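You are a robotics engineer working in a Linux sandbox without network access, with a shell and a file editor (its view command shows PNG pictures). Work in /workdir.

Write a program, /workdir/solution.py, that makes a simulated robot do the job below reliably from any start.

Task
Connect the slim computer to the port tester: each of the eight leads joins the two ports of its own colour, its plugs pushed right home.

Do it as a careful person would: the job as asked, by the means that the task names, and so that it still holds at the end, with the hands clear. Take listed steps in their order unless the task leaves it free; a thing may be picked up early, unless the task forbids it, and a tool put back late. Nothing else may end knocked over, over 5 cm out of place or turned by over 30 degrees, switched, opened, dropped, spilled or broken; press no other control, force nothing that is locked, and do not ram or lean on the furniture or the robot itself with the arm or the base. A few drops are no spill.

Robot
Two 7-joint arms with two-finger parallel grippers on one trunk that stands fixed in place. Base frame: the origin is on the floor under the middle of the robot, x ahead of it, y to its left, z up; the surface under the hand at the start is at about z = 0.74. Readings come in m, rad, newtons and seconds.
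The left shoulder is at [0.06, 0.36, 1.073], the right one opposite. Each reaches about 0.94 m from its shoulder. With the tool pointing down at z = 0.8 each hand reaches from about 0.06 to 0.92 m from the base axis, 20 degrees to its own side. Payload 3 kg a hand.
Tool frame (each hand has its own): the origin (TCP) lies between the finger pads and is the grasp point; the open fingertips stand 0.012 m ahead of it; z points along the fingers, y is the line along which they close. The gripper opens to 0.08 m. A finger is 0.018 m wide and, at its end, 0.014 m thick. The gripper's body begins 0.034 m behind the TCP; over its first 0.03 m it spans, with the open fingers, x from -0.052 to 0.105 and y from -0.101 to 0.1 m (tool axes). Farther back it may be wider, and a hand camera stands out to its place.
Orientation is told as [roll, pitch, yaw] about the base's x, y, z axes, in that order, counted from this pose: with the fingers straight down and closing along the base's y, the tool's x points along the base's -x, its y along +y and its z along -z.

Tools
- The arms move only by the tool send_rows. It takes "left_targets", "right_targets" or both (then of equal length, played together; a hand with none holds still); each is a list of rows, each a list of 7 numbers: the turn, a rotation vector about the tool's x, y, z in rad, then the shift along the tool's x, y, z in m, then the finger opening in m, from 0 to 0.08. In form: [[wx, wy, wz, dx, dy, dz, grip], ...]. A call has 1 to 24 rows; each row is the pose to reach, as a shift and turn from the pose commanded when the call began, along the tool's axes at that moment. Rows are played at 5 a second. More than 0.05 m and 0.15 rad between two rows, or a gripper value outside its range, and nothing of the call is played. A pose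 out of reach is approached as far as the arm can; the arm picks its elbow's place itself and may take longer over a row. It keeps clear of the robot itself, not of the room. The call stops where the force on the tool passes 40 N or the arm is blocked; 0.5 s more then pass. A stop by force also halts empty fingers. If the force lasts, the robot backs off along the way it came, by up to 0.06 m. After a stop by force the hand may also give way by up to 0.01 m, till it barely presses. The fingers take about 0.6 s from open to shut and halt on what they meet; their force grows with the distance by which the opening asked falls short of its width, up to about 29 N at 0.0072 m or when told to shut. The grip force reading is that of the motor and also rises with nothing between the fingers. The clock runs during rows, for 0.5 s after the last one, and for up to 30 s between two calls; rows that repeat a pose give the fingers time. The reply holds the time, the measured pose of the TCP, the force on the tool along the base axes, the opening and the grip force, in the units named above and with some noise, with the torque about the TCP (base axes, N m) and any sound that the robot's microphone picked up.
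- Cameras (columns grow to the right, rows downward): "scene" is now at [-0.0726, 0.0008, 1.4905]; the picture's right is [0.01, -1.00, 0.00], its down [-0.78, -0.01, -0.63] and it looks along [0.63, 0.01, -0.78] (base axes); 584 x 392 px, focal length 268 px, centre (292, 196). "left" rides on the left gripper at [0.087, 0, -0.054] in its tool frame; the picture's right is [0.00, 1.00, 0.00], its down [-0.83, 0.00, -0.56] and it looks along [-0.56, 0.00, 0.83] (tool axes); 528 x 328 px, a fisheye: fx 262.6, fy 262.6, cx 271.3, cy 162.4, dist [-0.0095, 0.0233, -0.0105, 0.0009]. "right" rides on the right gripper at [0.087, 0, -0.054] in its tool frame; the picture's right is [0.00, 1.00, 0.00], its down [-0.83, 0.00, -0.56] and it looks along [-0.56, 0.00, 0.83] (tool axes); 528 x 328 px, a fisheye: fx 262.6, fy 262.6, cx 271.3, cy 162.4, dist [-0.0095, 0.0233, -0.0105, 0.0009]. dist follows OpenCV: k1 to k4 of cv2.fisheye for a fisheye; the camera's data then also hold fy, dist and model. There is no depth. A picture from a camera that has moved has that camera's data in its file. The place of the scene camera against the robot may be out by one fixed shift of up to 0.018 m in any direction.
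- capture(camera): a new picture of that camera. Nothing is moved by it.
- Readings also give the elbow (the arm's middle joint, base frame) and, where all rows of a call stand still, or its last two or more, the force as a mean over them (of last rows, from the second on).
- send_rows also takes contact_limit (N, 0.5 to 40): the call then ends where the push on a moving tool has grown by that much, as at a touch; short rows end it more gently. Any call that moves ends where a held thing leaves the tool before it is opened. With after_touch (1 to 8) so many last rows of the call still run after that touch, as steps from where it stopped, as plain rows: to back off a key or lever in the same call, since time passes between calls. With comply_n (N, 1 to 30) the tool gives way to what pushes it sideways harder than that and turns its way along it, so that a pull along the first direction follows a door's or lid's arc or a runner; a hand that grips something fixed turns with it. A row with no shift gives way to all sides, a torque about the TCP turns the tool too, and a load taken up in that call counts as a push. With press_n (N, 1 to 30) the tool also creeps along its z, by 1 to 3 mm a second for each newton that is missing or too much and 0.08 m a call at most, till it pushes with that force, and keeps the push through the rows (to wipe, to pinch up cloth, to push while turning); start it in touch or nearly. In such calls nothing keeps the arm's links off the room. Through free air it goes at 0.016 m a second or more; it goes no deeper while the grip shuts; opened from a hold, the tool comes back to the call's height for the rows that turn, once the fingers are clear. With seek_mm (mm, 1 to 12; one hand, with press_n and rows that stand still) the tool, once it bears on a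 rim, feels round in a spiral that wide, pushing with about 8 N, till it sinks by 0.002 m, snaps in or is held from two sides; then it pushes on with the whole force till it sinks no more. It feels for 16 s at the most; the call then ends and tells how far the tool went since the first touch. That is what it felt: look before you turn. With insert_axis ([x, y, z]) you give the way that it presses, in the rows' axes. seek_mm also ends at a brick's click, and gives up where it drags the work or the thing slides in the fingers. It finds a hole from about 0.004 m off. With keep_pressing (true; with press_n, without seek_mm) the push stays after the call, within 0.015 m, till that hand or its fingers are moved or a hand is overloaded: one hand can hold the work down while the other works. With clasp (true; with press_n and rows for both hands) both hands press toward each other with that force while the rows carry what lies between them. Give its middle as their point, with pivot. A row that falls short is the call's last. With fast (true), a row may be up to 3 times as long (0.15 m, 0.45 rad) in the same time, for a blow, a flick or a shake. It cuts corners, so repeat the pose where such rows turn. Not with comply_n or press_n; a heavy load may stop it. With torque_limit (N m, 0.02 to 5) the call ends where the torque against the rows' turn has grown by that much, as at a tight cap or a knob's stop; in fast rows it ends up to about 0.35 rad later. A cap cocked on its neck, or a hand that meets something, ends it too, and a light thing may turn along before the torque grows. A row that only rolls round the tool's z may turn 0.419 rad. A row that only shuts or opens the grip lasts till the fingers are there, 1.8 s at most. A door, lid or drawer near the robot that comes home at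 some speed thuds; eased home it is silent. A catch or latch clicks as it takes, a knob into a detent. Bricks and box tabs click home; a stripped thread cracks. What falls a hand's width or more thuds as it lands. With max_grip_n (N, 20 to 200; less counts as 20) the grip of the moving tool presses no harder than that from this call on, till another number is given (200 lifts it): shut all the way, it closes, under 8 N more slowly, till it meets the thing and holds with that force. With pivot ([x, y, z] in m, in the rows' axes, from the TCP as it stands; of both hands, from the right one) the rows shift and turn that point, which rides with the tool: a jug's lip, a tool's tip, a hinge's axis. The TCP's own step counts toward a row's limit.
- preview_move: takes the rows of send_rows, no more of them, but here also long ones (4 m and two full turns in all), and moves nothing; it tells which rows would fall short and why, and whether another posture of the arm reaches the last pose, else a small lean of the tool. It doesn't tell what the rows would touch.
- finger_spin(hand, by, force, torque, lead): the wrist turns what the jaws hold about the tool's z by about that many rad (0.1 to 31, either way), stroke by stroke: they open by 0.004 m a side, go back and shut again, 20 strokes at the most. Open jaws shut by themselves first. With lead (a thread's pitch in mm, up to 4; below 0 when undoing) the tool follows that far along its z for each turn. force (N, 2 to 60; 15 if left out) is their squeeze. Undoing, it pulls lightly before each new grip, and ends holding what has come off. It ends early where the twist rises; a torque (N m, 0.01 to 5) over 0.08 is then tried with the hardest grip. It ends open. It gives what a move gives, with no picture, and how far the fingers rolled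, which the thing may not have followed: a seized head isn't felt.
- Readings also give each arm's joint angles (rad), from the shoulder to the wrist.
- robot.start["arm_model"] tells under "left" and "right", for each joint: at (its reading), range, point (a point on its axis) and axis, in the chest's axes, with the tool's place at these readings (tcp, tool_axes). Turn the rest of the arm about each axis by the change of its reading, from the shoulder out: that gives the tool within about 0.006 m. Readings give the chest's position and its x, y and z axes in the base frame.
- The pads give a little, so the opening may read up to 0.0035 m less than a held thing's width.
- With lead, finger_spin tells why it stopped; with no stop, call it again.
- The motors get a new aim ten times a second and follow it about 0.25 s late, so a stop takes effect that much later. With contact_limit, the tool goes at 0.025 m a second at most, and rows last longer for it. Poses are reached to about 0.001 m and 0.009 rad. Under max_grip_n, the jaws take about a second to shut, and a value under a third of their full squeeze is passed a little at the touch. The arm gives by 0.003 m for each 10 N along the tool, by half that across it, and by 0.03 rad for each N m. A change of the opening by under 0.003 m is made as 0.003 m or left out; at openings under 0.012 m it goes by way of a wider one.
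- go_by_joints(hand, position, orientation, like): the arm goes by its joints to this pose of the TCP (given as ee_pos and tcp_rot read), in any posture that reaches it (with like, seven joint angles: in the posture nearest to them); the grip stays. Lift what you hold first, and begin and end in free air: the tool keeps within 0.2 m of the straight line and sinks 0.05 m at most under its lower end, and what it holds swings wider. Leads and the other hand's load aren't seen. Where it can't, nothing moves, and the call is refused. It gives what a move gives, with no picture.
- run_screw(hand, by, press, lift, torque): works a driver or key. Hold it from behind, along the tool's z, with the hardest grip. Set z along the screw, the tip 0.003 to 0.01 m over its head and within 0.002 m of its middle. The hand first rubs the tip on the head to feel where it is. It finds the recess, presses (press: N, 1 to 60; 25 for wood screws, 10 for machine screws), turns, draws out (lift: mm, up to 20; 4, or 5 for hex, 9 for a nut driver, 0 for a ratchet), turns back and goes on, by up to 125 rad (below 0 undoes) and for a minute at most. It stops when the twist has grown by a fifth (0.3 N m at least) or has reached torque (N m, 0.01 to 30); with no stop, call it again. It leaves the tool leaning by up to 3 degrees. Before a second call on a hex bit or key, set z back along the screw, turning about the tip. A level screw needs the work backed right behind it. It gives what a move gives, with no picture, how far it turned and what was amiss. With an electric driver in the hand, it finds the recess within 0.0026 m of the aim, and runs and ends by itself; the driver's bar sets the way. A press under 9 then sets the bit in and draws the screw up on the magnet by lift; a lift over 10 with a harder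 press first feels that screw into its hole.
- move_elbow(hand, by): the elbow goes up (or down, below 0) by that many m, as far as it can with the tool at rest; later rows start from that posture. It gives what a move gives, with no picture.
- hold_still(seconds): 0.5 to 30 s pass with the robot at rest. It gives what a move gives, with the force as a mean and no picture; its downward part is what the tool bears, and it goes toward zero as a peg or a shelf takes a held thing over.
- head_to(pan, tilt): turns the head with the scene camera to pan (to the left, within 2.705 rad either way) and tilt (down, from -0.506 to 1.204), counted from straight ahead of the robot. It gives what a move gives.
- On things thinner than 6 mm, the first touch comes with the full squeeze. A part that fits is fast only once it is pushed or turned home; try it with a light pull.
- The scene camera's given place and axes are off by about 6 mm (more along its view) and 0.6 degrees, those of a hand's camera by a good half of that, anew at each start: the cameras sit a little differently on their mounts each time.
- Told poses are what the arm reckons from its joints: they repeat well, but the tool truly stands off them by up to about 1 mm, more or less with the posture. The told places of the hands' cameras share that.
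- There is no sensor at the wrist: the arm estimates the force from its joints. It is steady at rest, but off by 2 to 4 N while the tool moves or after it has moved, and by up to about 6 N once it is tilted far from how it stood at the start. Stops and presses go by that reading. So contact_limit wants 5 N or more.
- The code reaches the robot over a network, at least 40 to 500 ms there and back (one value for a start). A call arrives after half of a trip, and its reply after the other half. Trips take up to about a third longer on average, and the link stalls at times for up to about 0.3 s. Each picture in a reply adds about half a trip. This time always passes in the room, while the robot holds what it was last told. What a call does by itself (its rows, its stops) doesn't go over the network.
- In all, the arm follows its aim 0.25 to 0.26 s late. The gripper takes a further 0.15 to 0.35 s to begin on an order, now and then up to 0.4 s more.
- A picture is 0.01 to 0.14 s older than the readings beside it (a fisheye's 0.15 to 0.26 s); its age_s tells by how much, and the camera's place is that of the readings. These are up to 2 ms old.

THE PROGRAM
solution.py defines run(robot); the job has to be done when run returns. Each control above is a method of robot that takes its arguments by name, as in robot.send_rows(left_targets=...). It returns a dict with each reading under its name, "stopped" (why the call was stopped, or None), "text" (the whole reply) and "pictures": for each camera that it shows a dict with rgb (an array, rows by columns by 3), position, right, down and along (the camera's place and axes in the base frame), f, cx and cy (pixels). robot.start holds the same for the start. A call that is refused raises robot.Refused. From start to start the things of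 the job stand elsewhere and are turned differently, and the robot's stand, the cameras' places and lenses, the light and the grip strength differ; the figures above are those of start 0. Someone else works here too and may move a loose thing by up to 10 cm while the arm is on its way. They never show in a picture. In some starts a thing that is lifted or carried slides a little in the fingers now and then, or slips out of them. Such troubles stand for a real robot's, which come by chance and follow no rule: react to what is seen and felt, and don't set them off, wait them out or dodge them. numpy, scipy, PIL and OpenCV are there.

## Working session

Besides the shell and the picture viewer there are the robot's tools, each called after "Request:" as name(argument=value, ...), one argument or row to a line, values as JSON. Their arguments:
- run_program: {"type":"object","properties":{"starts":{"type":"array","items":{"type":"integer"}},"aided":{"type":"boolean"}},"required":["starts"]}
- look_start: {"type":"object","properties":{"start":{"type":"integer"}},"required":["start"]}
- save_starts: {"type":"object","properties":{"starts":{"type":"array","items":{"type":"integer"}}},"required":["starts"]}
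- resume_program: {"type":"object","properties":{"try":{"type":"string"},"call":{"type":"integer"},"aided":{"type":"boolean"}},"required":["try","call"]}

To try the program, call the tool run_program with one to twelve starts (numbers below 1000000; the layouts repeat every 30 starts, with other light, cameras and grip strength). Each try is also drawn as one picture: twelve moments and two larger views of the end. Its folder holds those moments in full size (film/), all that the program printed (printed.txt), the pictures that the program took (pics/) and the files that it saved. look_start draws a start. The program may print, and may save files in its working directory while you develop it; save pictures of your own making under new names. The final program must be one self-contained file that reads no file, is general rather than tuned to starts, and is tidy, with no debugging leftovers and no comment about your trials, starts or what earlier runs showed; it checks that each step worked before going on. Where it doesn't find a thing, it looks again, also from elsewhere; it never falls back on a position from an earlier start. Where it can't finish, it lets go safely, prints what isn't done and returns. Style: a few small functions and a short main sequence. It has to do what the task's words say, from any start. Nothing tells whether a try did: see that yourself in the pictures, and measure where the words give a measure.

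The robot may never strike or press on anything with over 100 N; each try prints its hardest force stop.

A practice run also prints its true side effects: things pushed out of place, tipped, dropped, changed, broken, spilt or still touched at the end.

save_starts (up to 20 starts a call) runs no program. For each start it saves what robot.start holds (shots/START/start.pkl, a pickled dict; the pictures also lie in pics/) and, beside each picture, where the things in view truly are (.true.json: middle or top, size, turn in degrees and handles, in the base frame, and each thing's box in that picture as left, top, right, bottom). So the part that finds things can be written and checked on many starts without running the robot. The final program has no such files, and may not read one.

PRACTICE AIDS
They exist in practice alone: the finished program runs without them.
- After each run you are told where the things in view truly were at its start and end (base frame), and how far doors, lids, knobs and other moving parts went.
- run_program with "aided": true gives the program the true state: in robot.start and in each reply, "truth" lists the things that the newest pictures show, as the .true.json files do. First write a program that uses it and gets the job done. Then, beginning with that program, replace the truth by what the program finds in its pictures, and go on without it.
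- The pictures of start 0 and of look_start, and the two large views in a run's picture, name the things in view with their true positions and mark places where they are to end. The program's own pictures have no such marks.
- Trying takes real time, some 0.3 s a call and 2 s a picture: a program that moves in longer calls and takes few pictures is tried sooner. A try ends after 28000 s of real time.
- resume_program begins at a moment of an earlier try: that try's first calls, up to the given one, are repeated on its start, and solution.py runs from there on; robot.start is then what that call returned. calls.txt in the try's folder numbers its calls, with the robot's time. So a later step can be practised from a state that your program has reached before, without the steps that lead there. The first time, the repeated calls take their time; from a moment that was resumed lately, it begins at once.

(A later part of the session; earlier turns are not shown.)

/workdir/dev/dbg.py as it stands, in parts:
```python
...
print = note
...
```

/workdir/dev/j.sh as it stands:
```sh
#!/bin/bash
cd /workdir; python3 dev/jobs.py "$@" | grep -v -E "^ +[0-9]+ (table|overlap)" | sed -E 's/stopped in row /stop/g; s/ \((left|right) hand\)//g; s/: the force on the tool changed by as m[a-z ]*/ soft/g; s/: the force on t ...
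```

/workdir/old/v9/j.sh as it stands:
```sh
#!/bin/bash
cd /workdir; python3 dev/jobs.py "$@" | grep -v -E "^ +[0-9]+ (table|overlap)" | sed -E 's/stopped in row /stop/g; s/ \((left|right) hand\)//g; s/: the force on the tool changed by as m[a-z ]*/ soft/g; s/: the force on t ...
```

```bash
cd /workdir; cat dev/p5_look.py dev/p6_ways.py
```

```text
# ---------------------------------------------------------------- looking at the table

def table_plan(hand, views, frame, xs, ys, step):
    """A plan of the table and the plugs on it, leaving out the boxes and what is plugged into them."""
    for view in views:
        for owner in (hand, hand.other):
            view.hide(owner.box, [-0.002, BOX_DEPTH], fan(BOX_WIDTH / 2, 5), [0.003 - PORT_HEIGHT, TOP])
            for colour in owner.home:
                view.hide(owner.port(colour), [-0.04, 0], fan(KINDS[colour].width / 2 + 0.0015, 2), [-0.007, 0.007])
    plan = Plan(views, hand.edge, frame, xs, ys, step)
    plan.hanging = plan.like * np.isin(COLOURS, list(hand.home | hand.other.home))
    plugs = sorted(find_plugs(plan, COLOURS), key=lambda plug: -plug.score)
    plugs = [plug for plug in plugs if abs(local(hand.middle(), plug.frame[:3, 3])[1]) < ROOM + 0.02]
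    for plug in plugs:
        if plug.score > CLEAR:
            plan.mark(plug)
    dump_plan(plan, plugs)  # dbg
    return plan, plugs


def look_at_port(hand, colour):
    """Look down along the box's face at a port, to see how its plug sits."""
    hand.grip = OPEN
    stand = level(hand.port(colour)) @ pose(0, -hand.out * 0.045, 0.08, yaw=-hand.out * np.pi / 2)
    hand.go(hand.above(0.12), stand @ pose(y=-hand.mount[0]), rest=2)
    view = hand.look()
    fits = [fit_box(view, hand.box @ pose(ahead), [3e-3, 1e-3, 1e-3, 1e-3, 1e-3, 0.02]) for ahead in (0, -0.003, 0.003)]
    seat = plug_at_port(view, max(fits, key=lambda fit: fit[1])[0] @ pose(*SLOTS[hand.order.index(colour)]), colour)
    note("   seat", hand.side, colour, seat and round(seat[0] * 1000, 1), seat and round(seat[1] * 1000, 1), [f[1] for f in fits])  # dbg
    return seat


def look_down(hands, back, aside):
    spots = {hand: hand.middle() @ pose(-back, hand.out * aside, 0.17, pitch=0.35) for hand in hands}
    for hand in hands:
        hand.grip = OPEN
    move({hand: [hand.above(0.15), spot] for hand, spot in spots.items()}, rest=2)
    return [hand.look() for hand in hands]


def find_edge(hands):
    """Find the table's front edge, where its grey gives way to the dark floor."""
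    middle = hands[0].middle()
    lines = [middle @ pose(yaw=yaw) @ pose(back) for yaw in fan(0.2, 41) for back in np.arange(-0.4, -0.24, 0.002)]
    contrast = 0
    for hand, view in zip(hands, look_down(hands, 0.19, 0.25)):
        marks = grid([-0.008, -0.002, 0.002, 0.008], hand.out * np.linspace(0.05, 0.4, 20), [0])
        light = view.colour_at(np.array([place(line, marks) for line in lines])).mean(-1).reshape(-1, 4, 20)
        contrast += np.median(light[:, 2:].sum(1) - light[:, :2].sum(1), 1)
    for hand in hands:
        hand.edge = lines[contrast.argmax()]
    note("table edge", hands[0].numbers(hands[0].edge), contrast.max())  # dbg


def survey(hands):
    """Look over the whole table with both hands, and again from elsewhere if a plug is missing."""
    views = look_down(hands, 0.19, 0.25) + look_down(hands, 0.03, 0.25)
    for hand, view in zip(hands, views[2:]):
        if not follow_box(hand, view):
            park(hand.other)
            if not any(hand.go(look, rest=2) and follow_box(hand, hand.look()) for look in box_looks(hand)):
                raise Stuck(f"The box on the {hand.side} is lost from sight.")
            park(hand)
    loose = Counter(colour for hand in hands for colour in COLOURS if colour not in hand.home)
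    area = hands[0].middle(), (-0.36, 0.12), (-ROOM - 0.05, ROOM + 0.05), 0.001
    plan, plugs = table_plan(hands[0], views, *area)
    if loose - Counter(plug.colour for plug in plugs if plug.score > CLEAR):
        plan, plugs = table_plan(hands[0], views + look_down(hands, 0.02, 0.34) + look_down(hands, 0.12, 0.19), *area)
    return plan, plugs


def overlaps(hand, plan, plugs):
    """How far the hand's box stands over each lead, from right to left; a hidden stretch is taken as straight."""
    depths = {}
    for colour in {plug.colour for plug in plugs}:
        points = np.vstack([cable_of(plan, plug)[0] for plug in plugs if plug.colour == colour])
        x, y, _ = local(level(hand.box), points).T
        depths[colour] = np.interp(fan(BOX_WIDTH / 2, 12), np.sort(y), x[np.argsort(y)])
    return depths


def examine(hand, plug):
    """Look at a plug from close by, from two sides: its exact pose and a plan of what lies round it."""
    spot, views = pose(*plug.frame[:2, 3], TABLE + 0.1, yaw=heading(plug.frame)), []
    stand = spot @ (pose(-0.045, yaw=np.pi) if np.cos(heading(spot) - hand.bearing(spot)) < -0.7 else pose(0.03))
    for side in (-1, 1):
        hand.go(hand.off_shoulder(stand @ pose(0, side * 0.06, pitch=0.3)), rest=2)
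        note("   joints", hand.joints)  # dbg
        views.append(hand.look())
    plan, plugs = table_plan(hand, views, spot, (-0.13, 0.06), (-0.08, 0.08), 0.0007)
    for seen in plugs:
        if seen.colour == plug.colour and apart(seen.frame, spot) < 0.045:
            return settled(fit_plug(views, seen), plan), plan
    return None, plan


def settled(plug, plan):
    """The plug, laid level on the table unless it is seen to rest on something."""
    kind, half = KINDS[plug.colour], standing_height(plug) / 2
    ends = place(plug.frame, [(0, 0, 0), (-kind.body, 0, 0)])[:, 2] - TABLE - half
    beneath = sheet(level(plug.frame), np.arange(-0.055, kind.tip, 0.002), fan(kind.width / 2 + 0.003, 12))
    note("fit", plug.colour, round(plug.score, 2), plug.frame[:3, 3], angles(plug.frame), round(crowding(plan, plug.colour, beneath), 1), np.round(ends * 1000, 1))  # dbg
    if ends.max() > (0.002 if crowding(plan, plug.colour, beneath) > 0.3 else 0.005):
        return plug
    frame = pose(*plug.frame[:2, 3], TABLE + half, roll=on_edge(plug) * np.pi / 2, yaw=heading(plug.frame))
    return plug._replace(frame=frame)


def crowding(plan, colour, points):
    """What other leads lie at these points: 0 for none, 1 for a loose cable, 3 for a plug or a hanging cable."""
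    layers = plan.like, plan.thick, plan.hanging
    cables, plugs, hanging = (np.sort(plan.foreign(layer, colour, points))[-6:].mean() for layer in layers)
    return float(ramp(cables, 0.25, 0.6) + 2 * ramp(max(plugs, hanging), 0.25, 0.6))
# ---------------------------------------------------------------- ways to get at a plug

Way = namedtuple("Way", "deed cost frame width end direct", defaults=(OPEN, None, False))


def within_reach(hand, frame):
    """A grasp, leaning if it is too far off for an upright hand, with the fingertips no lower than before."""
    tips, leaned = grid([-FINGER_WIDE / 2, FINGER_WIDE / 2], [-0.02, 0.02], [-FINGER_TIP]), hand.leaning(frame)
    return raised(leaned, place(frame, tips)[:, 2].min() - place(leaned, tips)[:, 2].min())


def grasp_at(hand, plan, plug, back, pitch, skew):
    """The grasp so far behind a plug's shoulder; it costs more where the fingers come down on other leads."""
    kind, yaw = KINDS[plug.colour], heading(plug.frame) + skew
    width = kind.width if back < kind.body + FINGER_WIDE / 2 else RELIEF_WIDTH
    width = (width + FINGER_WIDE * abs(np.sin(skew))) / np.cos(skew)
    x, y, z = place(plug.frame, (FINGER_TIP * min(pitch, 0) - back, 0, 0))
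    beside = width / 2 + np.linspace(0.002, FINGER_THICK + 0.005, 12)
    crowd = crowding(plan, plug.colour, sheet(pose(x, y, z, yaw=yaw), fan(0.011, 12), np.r_[-beside, beside]))
    tips = max(z - standing_height(plug) / 2 + 0.0015, min(TABLE + CABLE, z - 0.0017) if crowd > 0.3 else 0)
    z = tips + FINGER_TIP * np.cos(pitch) + FINGER_WIDE / 2 * abs(np.sin(pitch))
    frame = within_reach(hand, pose(x, y, z, pitch=pitch, yaw=yaw))
    return Way("move", crowd + 0.6 * abs(pitch) + abs(skew), frame, width)


def reaches_port(hand, colour, grasp):
    """Whether the hand can push a plug home with a grasp that is given in the plug's frame."""
    return hand.reaches(hand.port(colour) @ pose(0.012) @ grasp)


def upright_grasp(hand, colour, back):
    """The most upright grasp (in the plug's frame) so far behind its shoulder with which the hand reaches the port."""
    options = [pose(-back, 0, -0.005, pitch=pitch) @ pose(z=FINGER_TIP) for pitch in (0, -0.11, -0.22, -0.33)]
    return next((grasp for grasp in options if reaches_port(hand, colour, pose(0.003) @ grasp)), options[-1])


def hangs_over(hand, colour, frame):
    """Whether the cable of a lead may hang over a place once the lead is plugged in."""
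    offsets = [local(owner.port(colour), frame[:3, 3]) * (1, owner.out, 1) for owner in (hand, hand.other)]
    return all(ahead > -0.2 and outward < 0.06 + min(ahead + 0.13, 0) for ahead, outward, _ in offsets)


def exposure(hand, frame):
    """From 0 to 1, how far a loose plug lies inside the loops that the leads form once they are plugged in."""
    ahead, aside, _ = local(hand.middle(), place(frame, (-0.02, 0, 0)))
    return ramp(np.hypot(ahead / 0.25, aside / 0.29), 1.1, 0.8)


def overhung(hand, frame):
    """Whether the cables of plugs that are home hang high over a place."""
    offsets = [local(owner.port(colour), frame[:3, 3]) * (1, owner.out, 1)
               for owner in (hand, hand.other) for colour in owner.home]
    return any(ahead > -0.1 and -0.12 < outward < 0.04 for ahead, outward, _ in offsets)


def narrow_port(hand, colour):
    """Whether a plug that is home, or the other box's corner, leaves no room for a finger beside this plug's body."""
    beside = [KINDS[other].width for other in hand.home if abs(hand.order.index(other) - hand.order.index(colour)) == 1]
    ahead, aside, _ = local(hand.port(colour), place(hand.other.box, (0, hand.out * BOX_WIDTH / 2, 0)))
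    room = PORT_PITCH - (KINDS[colour].width + max(beside, default=0)) / 2
    return room < FINGER_THICK + 0.0008 or ahead < -0.008 and abs(aside) < 0.045


def holding_places(hand, plan, plug):
    """Where along a plug the hand has room to hold it: as upright as may be, and leaning as its port needs."""
    body = KINDS[plug.colour].body
    best_first = [body - 0.005, body - 0.009, body - 0.001, body - 0.012, body + 0.002, 0.006, 0.001, body + 0.011]
    for rank, back in enumerate(best_first):
        slants = [(pitch, 0) for pitch in (0, 0.17, 0.34, 0.5) if pitch < 0.17 + 40 * back]
        slants += [(0, skew) for skew in (0.4, -0.4, 0.8, -0.8) if 0.01 < back < body]
        needed = angles(upright_grasp(hand, plug.colour, back))[1]
        for options in (slants, [(needed, 0)] * bool(needed)):
            ways = (grasp_at(hand, plan, plug, back, *slant) for slant in options)
            way = next((way for way in ways if hand.fits(way.frame)), None)
            if way:
                yield back, way._replace(cost=way.cost + 0.03 * rank)


def grasps(hand, plan, plug):
    """The grasps of a plug: to insert it with, at once or after a change of grip, or only to move it."""
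    kind, by_relief = KINDS[plug.colour], narrow_port(hand, plug.colour)
    covered = crowding(plan, plug.colour, sheet(plug.frame, np.linspace(-kind.body, -0.003, 24), [-0.002, 0, 0.002]))
    if covered > 0.3: note("   covered", plug.colour, hand.side, round(covered, 1))  # dbg
    for back, way in holding_places(hand, plan, plug):
        cost, on_relief = way.cost + covered, way.width == RELIEF_WIDTH
        pitch, grasp = angles(way.frame)[1] - angles(plug.frame)[1], np.linalg.inv(plug.frame) @ way.frame
        yield way._replace(cost=cost + 1.2 + on_relief)
        most = 0.12 if on_relief else -1 if by_relief or back < 0.013 else min((back - 0.013) / 0.024, 0.4)
        direct = -0.4 < pitch < most and not on_edge(plug) and reaches_port(hand, plug.colour, grasp)
        nose_free = pitch < 0.1 and back > 0.022 and not on_relief
        if (direct or nose_free) and way.width <= kind.width and not beside_box(hand, plug):
            extra = 0.5 * (on_relief and not by_relief) if direct else 0.9 - 30 * min(back - 0.022, 0.005)
            yield way._replace(deed="insert", cost=cost + extra, direct=direct)


def nearest_box(hand, plug):
    return level(min(hand.box, hand.other.box, key=lambda box: apart(box, plug.frame)))


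def beside_box(hand, plug):
    """Whether a plug lies so far back that its lead passes under a box."""
    return local(nearest_box(hand, plug), place(plug.frame, (-0.04, 0, 0)))[0] > -0.005


def hooks(plan, plug, box):
    """Where fingertips can get behind a plug or its cable (box frame), with the deed, its cost and the plug's lag."""
    x, y, _ = local(box, sheet(plug.frame, [-0.036, 0], fan(KINDS[plug.colour].width / 2, 2))).T
    yield "rake", 0.8, x.max() + 0.004, y.mean(), 0.022
    yield "rake", 1.0, x.max() + 0.001, y.mean(), 0.022
    points, along = cable_of(plan, plug)
    x, y, _ = local(box, points).T
    for length in np.arange(0.02, min(along.max() - 0.03, 0.2), 0.02):
        stretch = np.argsort(abs(along - length))[:20]
        yield "comb", 2 + 6 * length, x[stretch].max() + 0.004, y[stretch].mean(), 0.02 + 0.5 * length


def rakes(hand, plan, plug):
    """The strokes of the fingertips that draw a plug away from a box, if it lies too near one to be grasped."""
    box = nearest_box(hand, plug)
    held = pose(*place(plug.frame, (-0.03, 0, 0))[:2], TABLE + 0.0135, yaw=heading(plug.frame))
    need = next((far for far in np.arange(0, 0.16, 0.005) if hand.fits(pose(*-far * box[:3, 0]) @ held, 0.004)), 0)
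    for deed, cost, behind, side, lag in hooks(plan, plug, box) if need and not beside_box(hand, plug) else []:
        def fingertips(ahead, pitch):
            height = TABLE + (0.005 if deed == "rake" and not pitch else 0.0017) - box[2, 3]
            return box @ pose(ahead, side, height, pitch=pitch) @ pose(FINGER_WIDE / 2, 0, FINGER_TIP)

        start = next(filter(hand.fits, (fingertips(behind, pitch) for pitch in (0, -0.2, -0.4))), None)
        lane = np.arange(-need - lag - 0.02, 0.021, 0.002) + behind, side + np.linspace(-0.02, 0.035, 14) * hand.out
        if start is not None:
            cost += crowding(plan, plug.colour, sheet(box, *lane)) + 6 * overhung(hand, start)
            yield Way(deed, cost, start, end=fingertips(behind - need - lag, 0))


def tugs(hand, plan, plug):
    """The grasps of a plug's cable by which the plug can be lifted out into the open."""
    points, along = cable_of(plan, plug)
    for length in np.arange(0.02, min(along.max() - 0.03, 0.25), 0.01):
        ahead, behind = (points[np.argsort(abs(along - length - side))[:5]].mean(0) for side in (-0.008, 0.008))
        yaw = np.arctan2(*(ahead - behind)[1::-1])
        frame = within_reach(hand, pose(*(ahead + behind)[:2] / 2, TABLE + FINGER_TIP + 0.001, yaw=yaw))
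        footprint = sheet(frame, fan(0.011, 12), fan(0.026, 27))
        between_pads = sheet(frame, fan(0.014, 15), fan(0.011, 12))
        if hand.fits(frame, 0.003) and np.linalg.norm(points - frame[:3, 3], axis=1).min() < 0.008:
            crowd = crowding(plan, plug.colour, footprint) + 3 * crowding(plan, plug.colour, between_pads)
            yield Way("tug", 2.5 + 8 * length + crowd, frame, CABLE, end=pose(-0.04 - length))


def cheapest(hand, plug, ways, barred):
    """The best way to deal with a plug; a deed grows dearer each time it is tried, most of all in the same place."""
    def weighed(way):
        repeats = sum(apart(way.frame, frame) < 0.005 for frame in hand.tried)
        too_weak = hand.pins(plug.colour) and way.width > RELIEF_WIDTH
        return way._replace(cost=way.cost + 0.8 * hand.tries[plug.colour, way.deed] + repeats + 2 * too_weak)

    barred = barred or hand.pins(plug.colour)
    allowed = [way for way in ways if not (barred and way.deed == "insert")]
    return min(map(weighed, allowed), key=lambda way: way.cost, default=None)


def free_spot(hand, plan, colour):
    """A place on the table where a plug has room round it, can be grasped and keeps its lead nearly straight."""
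    spots = sheet(hand.middle(), np.arange(-0.29, -0.035, 0.005), hand.out * np.arange(0.1, 0.4, 0.01))
    spots = spots[local(hand.edge, spots)[:, 0] > 0.055]
    facing = pose(yaw=heading(hand.middle()) + hand.out * np.pi / 2)
    worth = -0.05 * np.linalg.norm(spots - hand.aim[:3, 3], axis=1)
    for layer, enough, length in ((plan.like, 0.03, 0.04), (plan.thick, 0.04, 0.04), (plan.thick, 0.015, 0.14)):
        taken = (np.delete(layer, COLOURS.index(colour), -1).max(-1) > 0.4) | (plan.seen == 0)
        room = cv2.distanceTransform(np.uint8(~taken), cv2.DIST_L2, 3) * plan.step
        tail = sheet(facing, -np.arange(0, length + 0.01, 0.02), [0])
        worth += plan.read(room, spots[:, None] + tail).min(1).clip(0, enough)
    span = np.linalg.norm(place(facing, (-0.04, 0, 0)) + spots - hand.other.lead_end(colour)[:3, 3], axis=1)
    least, most = (0.35, LEAD - 0.1) if hand.other.held or colour in hand.other.home else (LEAD - 0.06, LEAD - 0.01)
    worth -= 0.5 * (span - most).clip(0) + 0.3 * (least - span).clip(0)
    spots = [pose(*spot) @ facing for spot in spots[np.argsort(-worth)[:600]]]
    return next((spot for spot in spots if hand.fits(spot @ pose(-0.035, 0, 0.013), 0.012)), spots[0])
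```

```bash
cd /workdir; W=170 dev/j.sh 052_start319 | grep -v covered | head -150
```

```text
== 052_start319
   20 left 4.7 blaredbluwhiyelgrepinora [0.738 0.1284 0.7815 -0.0003 0.0011 0.0816] 0.26 [1. 1. 1. 0.7 1. 1. 1. 1.]
   39 right 5.0 blublayelredpinwhioragre [0.7429 -0.1653 0.7817 0.0004 -0.0039 -0.0376] 0.18 [1. 1. 1. 1. 1. 0.6 1. 1.]
50 p22 Rgre move 1.4: fit0.81 move(1.4 b21 p0.34) w8.6 put
72 p28 Rora rake 3.01: fit0.8 rake(3.05 b16 p-0.33) len0.102
93 p36 Lgre comb 3.24: len0.115
111 p42 Lgre move 2.32: fit0.86 move(2.32 b28) w9.0 put
133 p48 Rblu move 1.35: fit0.9 move(1.35 b6) w15.2 put
154 p54 Lora move 1.6: fit0.83 move(1.59 b14 p0.50) w9.0 put
175 p60 Rora insert 1.85: fit0.76 up[6.7, 4.6] insert(1.0 b21) dn1.5 w9.0
184 p62 Lora insert 0.0: fit0.82 insert(0.0 b21) w8.6 e0.9/-0.056 x-12.7 x4.7 e-0.6/-0.033 OK0.0 regrip 0.0 <right far> regrip 0.0 <right far> <stop16 soft> TAUT <stop6 s
283 p74 Rora insert 0.8: fit0.83 insert(0.8 b21) w9.0 e-2.3/-0.05 ~ OK0.8
325 p81 Lpin insert 1.0: fit0.69 insert(1.0 b21) dn2.7
   338 SLIDE 0.05
 w11.7
342 p86 Rpin insert 0.12: fit0.79 insert(0.12 b28) w9.0 e-0.7/-0.071 OK1.3 regrip 0.0027 <left far> regrip 0.0023 <left far> <stop4 soft> put
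411 p95 Lpin move 2.41: <left far> NOWAY
425 p101 Lpin tug 2.9: tug 0.0
440 p107 Lpin comb 5.6: dn3.6 len0.127 <pop> [seat right pink None None [94, 41, 94]]
472 p120 Lpin move 2.15: fit0.75 up[0.9, 6.3] move(2.15 b6) w9.0 put
495 p126 Lpin move 2.83: fit0.78 up[0.2, 5.8] move(2.8 b20) w8.6 put
517 p132 Lpin comb 2.92: len0.032
535 p138 Lpin tug 3.46: tug 0.0027 <thud>
554 p144 Rwhi insert 1.0: fit0.86 insert(1.0 b23) dn1.3 w14.8
564 p146 Lwhi insert 0.0: fit0.86 insert(0.0 b23) w15.2 e2.1/0.001 OK0.7 e0.3/-0.006 ~ OK-0.5 off [0.8 0.8 -4.3]
618 p154 Lblu insert 3.21: fit0.88 insert(3.21 b39) <stop5 soft> dn10.5 <stop7 soft> dn6.4 <stop6 soft> dn8.5
655 p167 Rred insert 0.03: fit0.91 insert(0.0 b23) w19.1
665 p169 Lred insert 0.0: fit0.91 insert(0.0 b23) w19.1 e-1.2/-0.002 OK0.8 e-0.4/-0.003 OK0.2 off [1.3 0.7 -4.1]
719 p177 Ryel insert 0.41: fit0.87 insert(0.21 b37) r6.2 w6.2
730 p179 Lyel insert 0.21: fit0.87 roll1.6 move(3.15 b37) r5.9 w5.9 put <stop4 soft> put
761 p185 Ryel insert 1.01: fit0.89 insert(1.01 b37) r6.2 w6.2
772 p187 Lyel insert 0.61: fit0.85 roll1.6 insert(1.27 b25) w14.4 e-1.1/-0.006 OK1.0 regrip 0.0125 regrip2 0.0125 r6.2 w6.2 <left far> e-1.2/-0.003 OK0.3
852 p197 Lblu move 1.2: fit0.9 move(1.2 b23) w15.2 put
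874 p203 Lblu insert 1.01: fit0.91 up[-0.1, 6.3] insert(1.01 b38) r5.9 w5.9
886 p205 Rblu insert 0.0: fit0.89 insert(0.0 b23) w15.2 e0.5/0.008 OK0.1 e-0.6/-0.002 OK0.7
941 p213 Lbla insert 0.21: fit0.87 insert(0.21 b41) r5.9 w5.9
952 p215 Rbla insert 0.0: fit0.86 insert(0.0 b25) w10.5 e-0.4/0.184 OK0.7 e-0.9/-0.06 OK1.3
1014 p227 Lgre insert 0.0: fit0.82 insert(0.0 b21) w9.0
1024 p229 Rgre insert 0.0: fit0.81 insert(0.0 b21) w9.0 e-1.0/0.003 ~ OK0.4 e-1.3/-0.088 OK1.8
1089 p241 Rpin move 1.99: fit0.75 move(4.2 b21) <stop7 soft> dn4.9
   1103 SLIDE 0.05
 w11.3 <stop11 soft> TAUT put
1127 p255 Rpin move 5.0: fit0.16 up[1.9, 3.4] NOWAY noway:Lpin
1147 p265 Rpin move 5.86: fit0.13 up[1.8, 3.0]
 move(8.8 b21) <stop6 soft> dn6.6 <stop7 soft> dn7.7 dn3.6
1183 p278 Rpin move 8.8: NOWAY noway:Lpin
1203 p288 Rpin move 9.35: NOWAY noway:Rpin
1223 p298 Lpin move 6.6: fit0.64 up[1.4, 4.6] move(6.6 b21) dn2.2 w2.3
1250 p309 Rpin move 8.2: fit0.62 up[-0.4, 2.6] move(8.2 b21) dn2.2 w9.0 <stop7 soft> TAUT <stop13 soft> put
1280 p320 Rpin tug 3.22: <stop12 soft> tug 0.0027
1305 p326 Rpin move 6.0: fit0.44 up[3.4, 4.1] move(6.0 b21) w5.1 <stop4 soft> put <thud> noway:Lpin noway:Rpin
   1366 Not plugged right home on the left: pink
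   1366 Not plugged right home on the right: pink
```

```bash
cd /workdir; cat dev/plans.py; python3 dev/plans.py 052_start319 s 0.6 3 22 81 95 107 120 138 144 241 255
```

```text
import sys,cv2,numpy as np,glob
d=f'runs/{sys.argv[1]}'; kind=sys.argv[2]; f=float(sys.argv[3]); n=int(sys.argv[4]); keys=sys.argv[5:]
half = kind.endswith('h'); kind=kind[0]
fs=[f'{d}/{kind}{int(k):03d}.jpg' for k in keys] or sorted(glob.glob(f'{d}/{kind}[0-9]*.jpg'))
ims=[]
for p in fs:
    im=cv2.imread(p)
    if half: im=im[:,:im.shape[1]//2]
    im=cv2.resize(im,None,fx=f,fy=f,interpolation=cv2.INTER_AREA if f<1 else cv2.INTER_CUBIC); cv2.putText(im,p.split('/')[-1][:-4],(5,20),0,.6,(0,255,255),2); ims.append(im)
h=max(i.shape[0] for i in ims); w=max(i.shape[1] for i in ims)
ims=[cv2.copyMakeBorder(i,0,h-i.shape[0],0,w-i.shape[1],0) for i in ims]
while len(ims)%n: ims.append(ims[0]*0)
cv2.imwrite('tmp/a.png',np.vstack([np.hstack(ims[i:i+n]) for i in range(0,len(ims),n)]))
```

View /workdir/tmp/a.png

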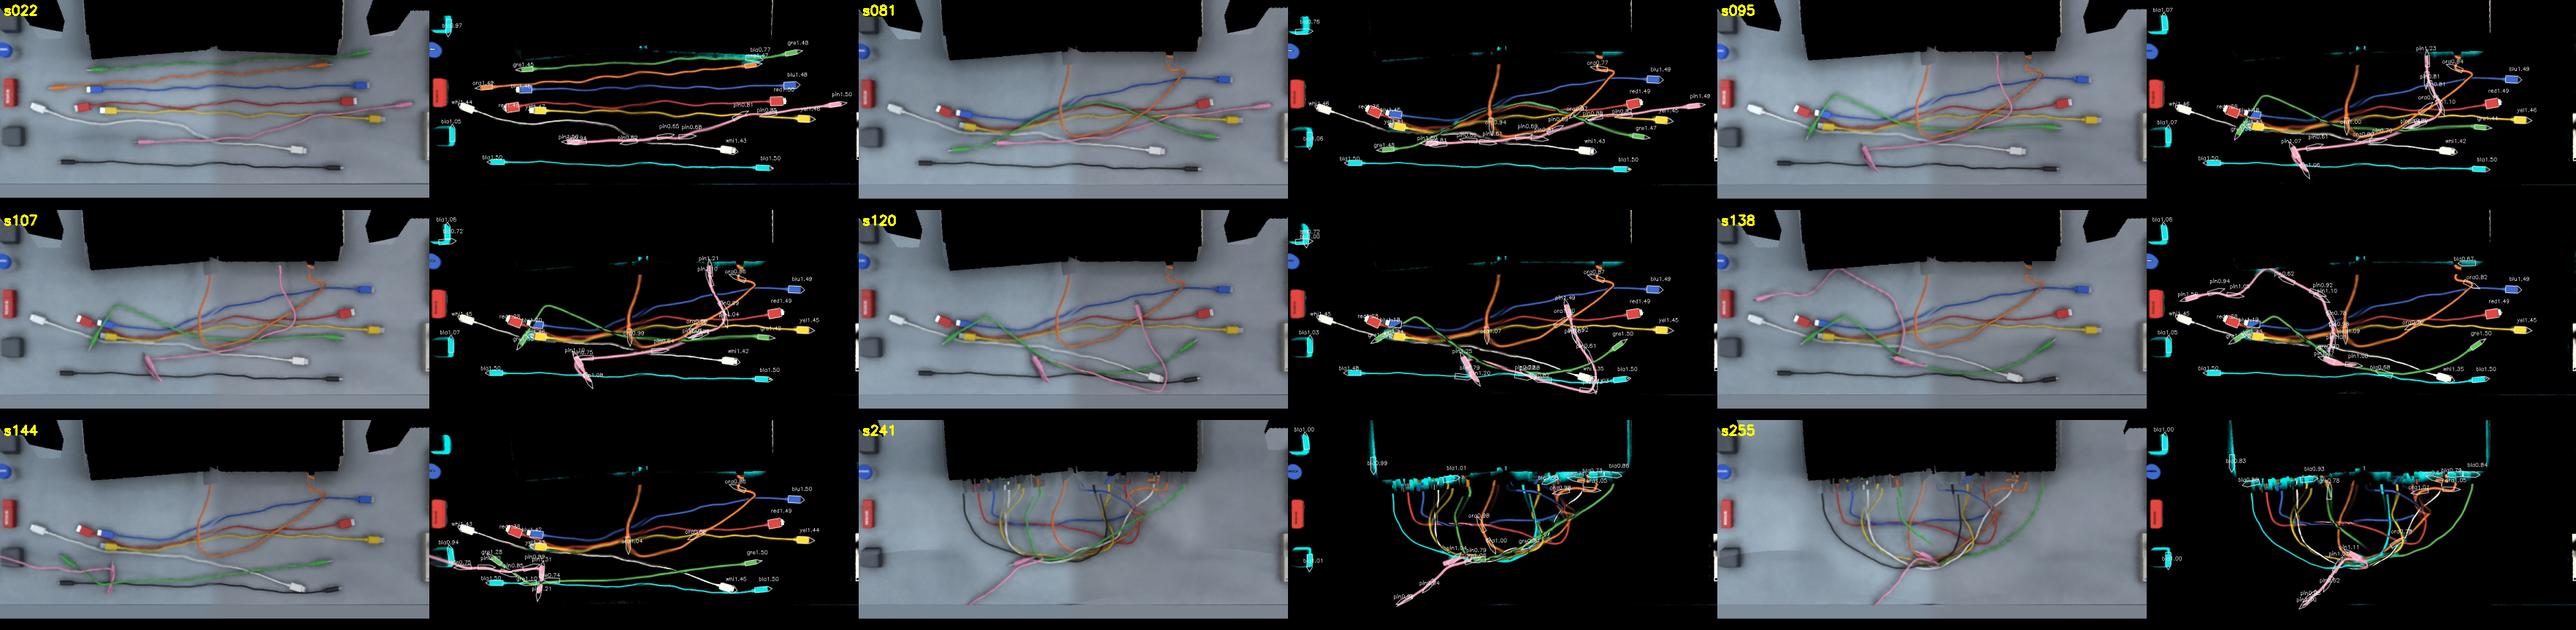

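```bash
cd /workdir; python3 dev/plans.py 052_start319 sh 1.0 2 120 126 132 138 144 154; grep -n -E "^\[ *(4[7-9][0-9]|5[0-5][0-9])" runs/052_start319/log.txt | grep -v -E "  end (bla|red|blu|whi|yel|gre|ora)|joints|covered" | cut -c1-200 | head -70
```

```text
438:[471 t=1236 p120] box left 225 [-0.3  0.   0.1  1.1  0.2  0.9] 0.75
439:[471 t=1236 p120] box right 241 [ 0.3 -0.1  0.1  0.9 -0.7  0.9] 0.82
440:[471 t=1236 p120] overlap left [-196.4 -167.9   -0.4 -116.1] None
441:[471 t=1236 p120] overlap right [ -53.5 -192.4    0.3  -53.5] None
454:[471 t=1236 p120]   end pink left 1.49 [-0.096 -0.145  0.29 ] move 2.15
455:[471 t=1236 p120]   end pink right 0 [-0.225  0.001 -1.565] tug 6.66
456:[472 t=1242 p120] JOB left pink move 2.15
459:[476 t=1249 p122] fit pink 0.75 [ 0.6448 -0.1653  0.7459] [0.0018 0.2112 0.3866] 3.0 [0.9 6.3]
460:[476 t=1249 p122] WAY ('move', np.float64(2.15), np.float64(0.01), array([-0.0059,  0.0098,  0.    ]))
461:[479 t=1255 p122] down [ 0.4  0.7 -0.5 -2.  -2.  -2.6] [ 1.   0.8 -2.4] [ 0.613  1.258  0.243  0.883 -0.272  1.023  1.216]
462:[480 t=1257 p122] took left pink 0.009 [ 0.0053 -0.0093  0.0038  0.2132] [ 1.1  0.9 -2.6]
463:[484 t=1287 p122] put [ 0.6832  0.3719  0.7551 -0.     -0.2132  1.5708] [ 0.4 -1.2 -0.   0.   4.2  0.2] 0.009
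464:[488 t=1309 p122] CHECKPOINT 488 [([-0.000903, 0.000621, -0.006683, -0.004084, 0.003555, -0.00228], [0.738192, 0.128156, 0.78135, -0.002428, 0.00395, 0.07982], ['black', 'red', 'blue', 'white', 'y
465:[494 t=1316 p126] box left 215 [-0.3 -0.1 -0.1 -0.5  1.6 -0.3] 0.74
466:[494 t=1316 p126] box right 247 [-0.1 -0.1 -0.  -0.5 -0.4 -0.8] 0.82
467:[494 t=1316 p126] overlap left [-239.2  -35.8   -0.4  -10.1] None
468:[494 t=1316 p126] overlap right [ -53.5 -194.4    0.2  -53.5] None
481:[494 t=1316 p126]   end pink left 1.5 [-0.057  0.402  1.72 ] move 2.83
482:[494 t=1316 p126]   end pink right 1.47 [-0.22   0.086  1.26 ] move 1.83
483:[495 t=1322 p126] JOB left pink move 2.83
486:[499 t=1328 p128] fit pink 0.78 [0.686  0.3812 0.7452] [0.004  0.2154 1.667 ] 0.0 [0.2 5.8]
487:[499 t=1328 p128] WAY ('move', np.float64(2.8), np.float64(0.01), array([-0.0205,  0.013 ,  0.    ]))
488:[502 t=1335 p128] down [-0.  -0.5  0.4 -3.   2.   3. ] [ 0.5 -0.7 -3.1] [-0.211  0.747  0.208  1.868 -0.267  0.55   1.841]
489:[503 t=1337 p128] took left pink 0.0086 [ 0.0207 -0.0133  0.0071  0.2134] [ 0.5 -0.7 -3.2]
490:[506 t=1345 p128] put [ 0.683   0.356   0.7551  0.     -0.2134  1.5708] [ 0.4 -1.2 -0.1 -4.   4.4  0.2] 0.0086
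491:[510 t=1367 p128] CHECKPOINT 510 [([-0.000903, 0.000621, -0.006683, -0.004084, 0.003555, -0.00228], [0.737935, 0.128041, 0.781289, -0.002938, 0.005501, 0.079498], ['black', 'red', 'blue', 'white',
492:[516 t=1374 p132] box left 218 [ 0.4  0.1 -0.1 -0.3  0.6 -0.6] 0.73
493:[516 t=1374 p132] box right 244 [-0.   0.1  0.1 -0.3 -0.1  0.1] 0.82
494:[516 t=1374 p132] overlap left [-239.3  -50.6   -0.5   -5.4] None
495:[516 t=1374 p132] overlap right [ -53.4 -191.9    0.3  -53.4] None
508:[516 t=1374 p132]   end pink left 1.5 [-0.056  0.401  1.66 ] comb 2.92
509:[516 t=1374 p132]   end pink right 1.45 [-0.222  0.083  1.28 ] move 1.74
510:[517 t=1380 p132] JOB left pink comb 2.92
511:[521 t=1388 p132] rake down [-0.1  0.3 -0.6 -1.4  1.   3.1] [ 0.9 -0.2 -1.7] 0.032
512:[528 t=1414 p134] CHECKPOINT 528 [([-0.000903, 0.000621, -0.006683, -0.004084, 0.003555, -0.00228], [0.738279, 0.128202, 0.781186, -0.003198, 0.006137, 0.078864], ['black', 'red', 'blue', 'white',
513:[534 t=1420 p138] box left 222 [-0.2  0.1 -0.1  0.8  0.5  0.8] 0.76
514:[534 t=1420 p138] box right 241 [-0.   0.1  0.1 -1.3 -0.5 -0.2] 0.82
515:[534 t=1420 p138] overlap left [-239.3  -56.6   -0.7   -6.9] None
516:[534 t=1420 p138] overlap right [  -5.5 -259.4    0.2   -5.5] None
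529:[534 t=1420 p138]   end pink left 1.5 [-0.085  0.4    1.86 ] tug 3.46
530:[534 t=1420 p138]   end pink right 1.47 [-0.22   0.086  1.26 ] move 1.77
531:[535 t=1427 p138] JOB left pink tug 3.46
532:[538 t=1437 p138] tug 0.0027 [-0.3 -0.2 -0.3  2.   2.   2.4] [0.6725 0.3187 0.753  0.     0.     1.6296] [0.683  0.3792 0.74   0.     0.     1.5708] -0.06
533:[547 t=1474 p140] CHECKPOINT 547 [([-0.000903, 0.000621, -0.006683, -0.004084, 0.003555, -0.00228], [0.738053, 0.128299, 0.78109, -0.002395, 0.00663, 0.07971], ['black', 'red', 'blue', 'white', 'y
534:[548 t=1478 p140]    reply: heard: thud
535:[553 t=1481 p144] box left 219 [ 0.  -0.   0.3 -0.3 -0.6 -0.9] 0.75
536:[553 t=1481 p144] box right 234 [ 0.  -0.1 -0.4  0.3  0.6  0.8] 0.82
537:[553 t=1481 p144] overlap left [-122.8 -167.9   -0.3 -113.5] None
538:[553 t=1481 p144] overlap right [ -53.5 -192.5   -0.2  -53.5] None
551:[553 t=1481 p144]   end pink left 1.21 [-0.282  0.24   2.97 ] move 3.91
552:[553 t=1481 p144]   end pink right 1.31 [-0.216  0.231 -0.113] move 1.23
553:[554 t=1487 p144] JOB right white insert 1.0
556:[558 t=1493 p146] fit white 0.86 [ 0.4764 -0.2203  0.7458] [ 0.092  -0.0116 -1.8508] 1.0 [1.3 0.9]
557:[558 t=1493 p146] WAY ('insert', np.float64(1.0), np.float64(0.016), array([-0.023 ,  0.0103,  0.    ]))
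```

View /workdir/tmp/a.png

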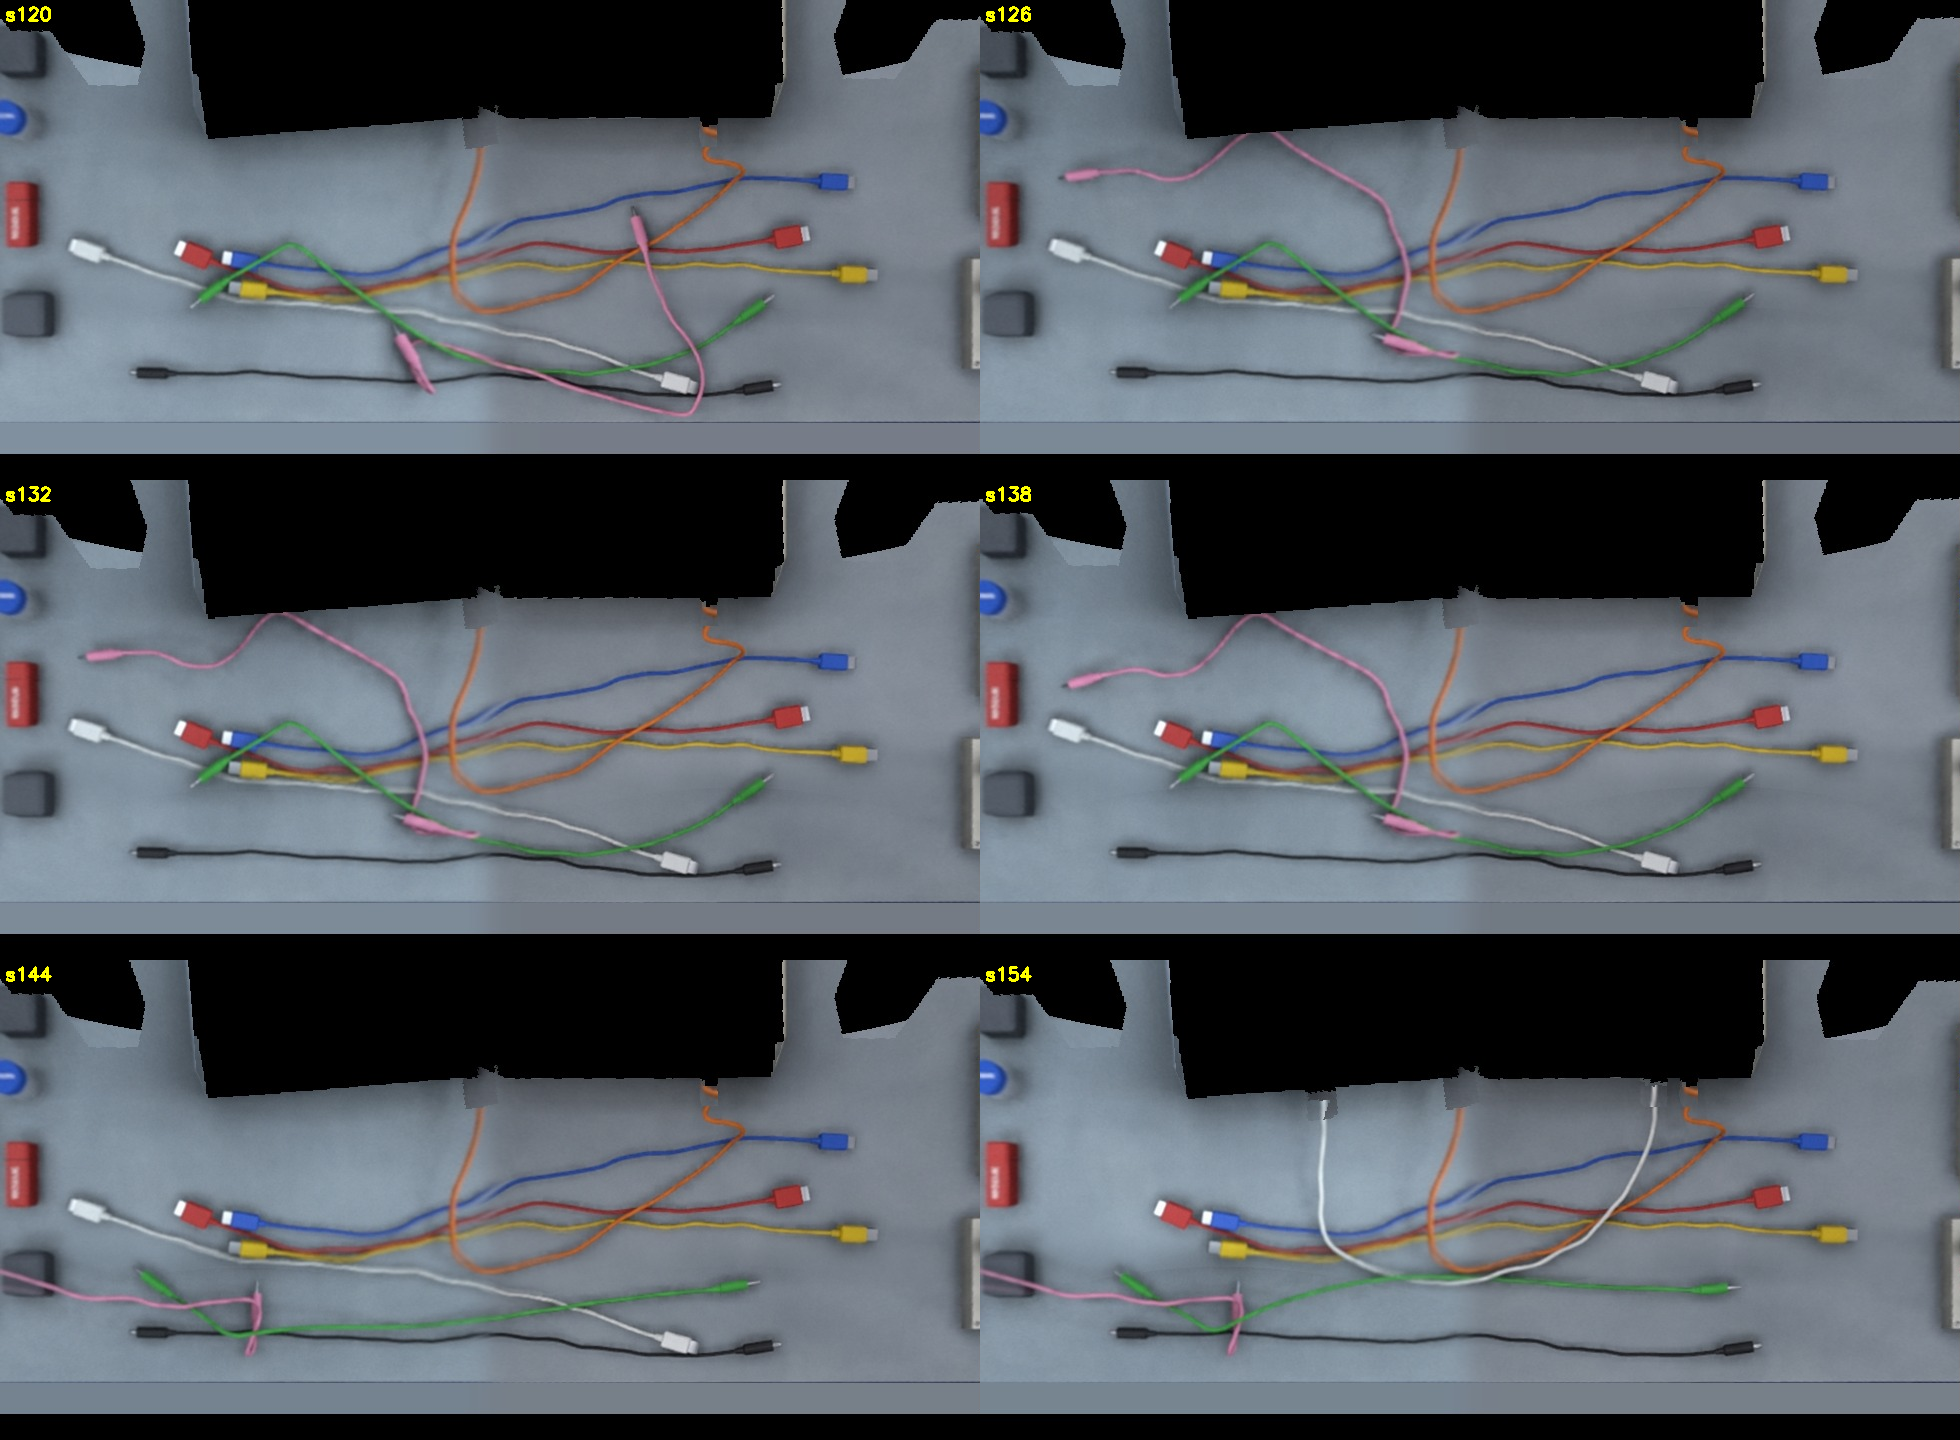

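```bash
cd /workdir; ls runs/052_start319/pics | grep -v json | sed -n '135,148p'; sed -n '536,549p' runs/052_start319/calls.txt | cut -c1-220; ls tmp/*.py | head -80
```

```text
1312_right.png
1314_left.png
1315_right.png
1317_left.png
1318_right.png
1320_left.png
1321_right.png
1324_right.png
1326_right.png
1334_right.png
133_left.png
1341_left.png
1342_right.png
1344_left.png
536 1431.8 s send_rows
537 1435.0 s send_rows
538 1436.8 s send_rows
539 1437.1 s capture
540 1440.9 s send_rows
541 1446.1 s send_rows
542 1451.3 s send_rows
543 1452.7 s send_rows
544 1453.0 s capture
545 1455.3 s send_rows
546 1473.0 s send_rows
547 1474.2 s send_rows
548 1477.8 s send_rows
549 1478.1 s capture
tmp/a.py
tmp/cmpbox.py
tmp/e1.py
tmp/ed1.py
tmp/ed2.py
tmp/ed3.py
tmp/ed4.py
tmp/ed5.py
tmp/edit.py
tmp/eq.py
tmp/lib.py
tmp/lib_old.py
tmp/mont.py
tmp/names.py
tmp/offl.py
tmp/seats.py
tmp/seats2.py
tmp/seats3.py
tmp/seats4.py
tmp/seats5.py
tmp/t1.py
tmp/t2.py
tmp/t3.py
tmp/t_ref.py
```

```bash
cd /workdir; python3 - <<'E'
import cv2,numpy as np,glob
fs=[]
for n in (539,544,549):
    fs+=glob.glob(f'runs/052_start319/pics/{n}_*.png')
print(fs)
ims=[cv2.resize(cv2.imread(f),None,fx=1.3,fy=1.3,interpolation=cv2.INTER_CUBIC) for f in fs]
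cv2.imwrite('tmp/a.png',np.hstack(ims))
E
```

```text
['runs/052_start319/pics/549_right.png']
```

View /workdir/tmp/a.png

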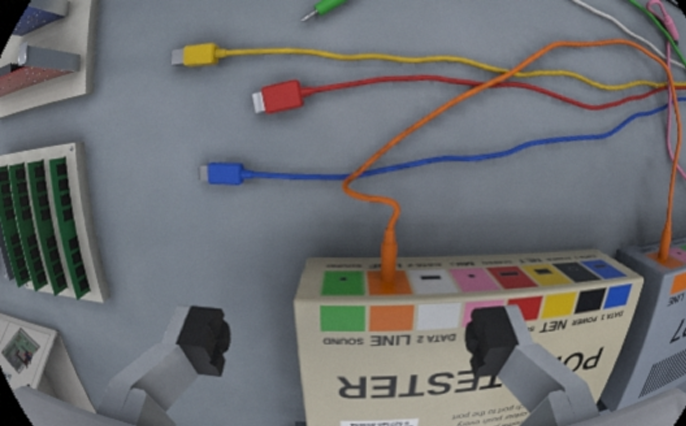

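```bash
cd /workdir; cat tmp/mont.py | head -20; python3 - <<'E'
import cv2,numpy as np,glob,os
fs=sorted(glob.glob('runs/052_start319/pics/*.png'),key=lambda f:(int(os.path.basename(f).split('_')[0]),f))
fs=[f for f in fs if not os.path.basename(f).startswith('000')]
print(len(fs))
sel=[f for f in fs if 560<int(os.path.basename(f).split('_')[0])<700]
print([os.path.basename(f) for f in sel])
print([(i,os.path.basename(fs[i])) for i in range(132,146)])
E
```

```text
import pickle,cv2,numpy as np,json
ims=[]
for i in range(12):
    s=pickle.load(open(f'shots/{i}/start.pkl','rb'))
    im=s['pictures']['scene']['rgb'][110:280,130:450]
    im=cv2.resize(im,None,fx=2,fy=2,interpolation=cv2.INTER_CUBIC)
    cv2.putText(im,str(i),(5,25),0,0.8,(255,255,0),2)
    ims.append(im)
M=np.vstack([np.hstack(ims[i*3:i*3+3]) for i in range(4)])
cv2.imwrite('tmp/m.png',M[...,::-1])
for i in range(12):
    d={}
    for c in ('scene','left','right'):
        for t in json.load(open(f'shots/{i}/pics/000_{c}.true.json'))['things']:
            d[(t['name'],tuple(t['centre']))]=t
    print('---',i)
    for k,t in sorted(d.items()):
        if 'plug' in k[0]: print(k,t.get('size'),t.get('yaw'),t.get('tilt'))
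        elif 'lead' not in k[0]: print(t)
351
['568_left.png', '569_right.png', '571_left.png', '572_right.png', '578_left.png', '580_left.png', '587_left.png', '588_right.png', '590_left.png', '591_right.png', '596_left.png', '601_left.png', '606_left.png', '607_right.png', '609_left.png', '610_right.png', '613_right.png', '616_right.png', '624_left.png', '626_left.png', '635_right.png', '655_left.png', '672_left.png', '673_right.png', '675_left.png', '676_right.png', '679_left.png', '681_left.png', '685_left.png', '690_left.png', '695_left.png']
[(132, '578_left.png'), (133, '580_left.png'), (134, '587_left.png'), (135, '588_right.png'), (136, '590_left.png'), (137, '591_right.png'), (138, '596_left.png'), (139, '601_left.png'), (140, '606_left.png'), (141, '607_right.png'), (142, '609_left.png'), (143, '610_right.png'), (144, '613_right.png'), (145, '616_right.png')]
```

```bash
cd /workdir; python3 - <<'E'
import cv2,numpy as np,glob
fs=[f'runs/052_start319/pics/{n}.png' for n in ('596_left','601_left','606_left','609_left')]
ims=[cv2.resize(cv2.imread(f),None,fx=1.5,fy=1.5,interpolation=cv2.INTER_CUBIC) for f in fs]
cv2.imwrite('tmp/a.png',np.vstack([np.hstack(ims[:2]),np.hstack(ims[2:])]))
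E
```

```text
(no output)
```

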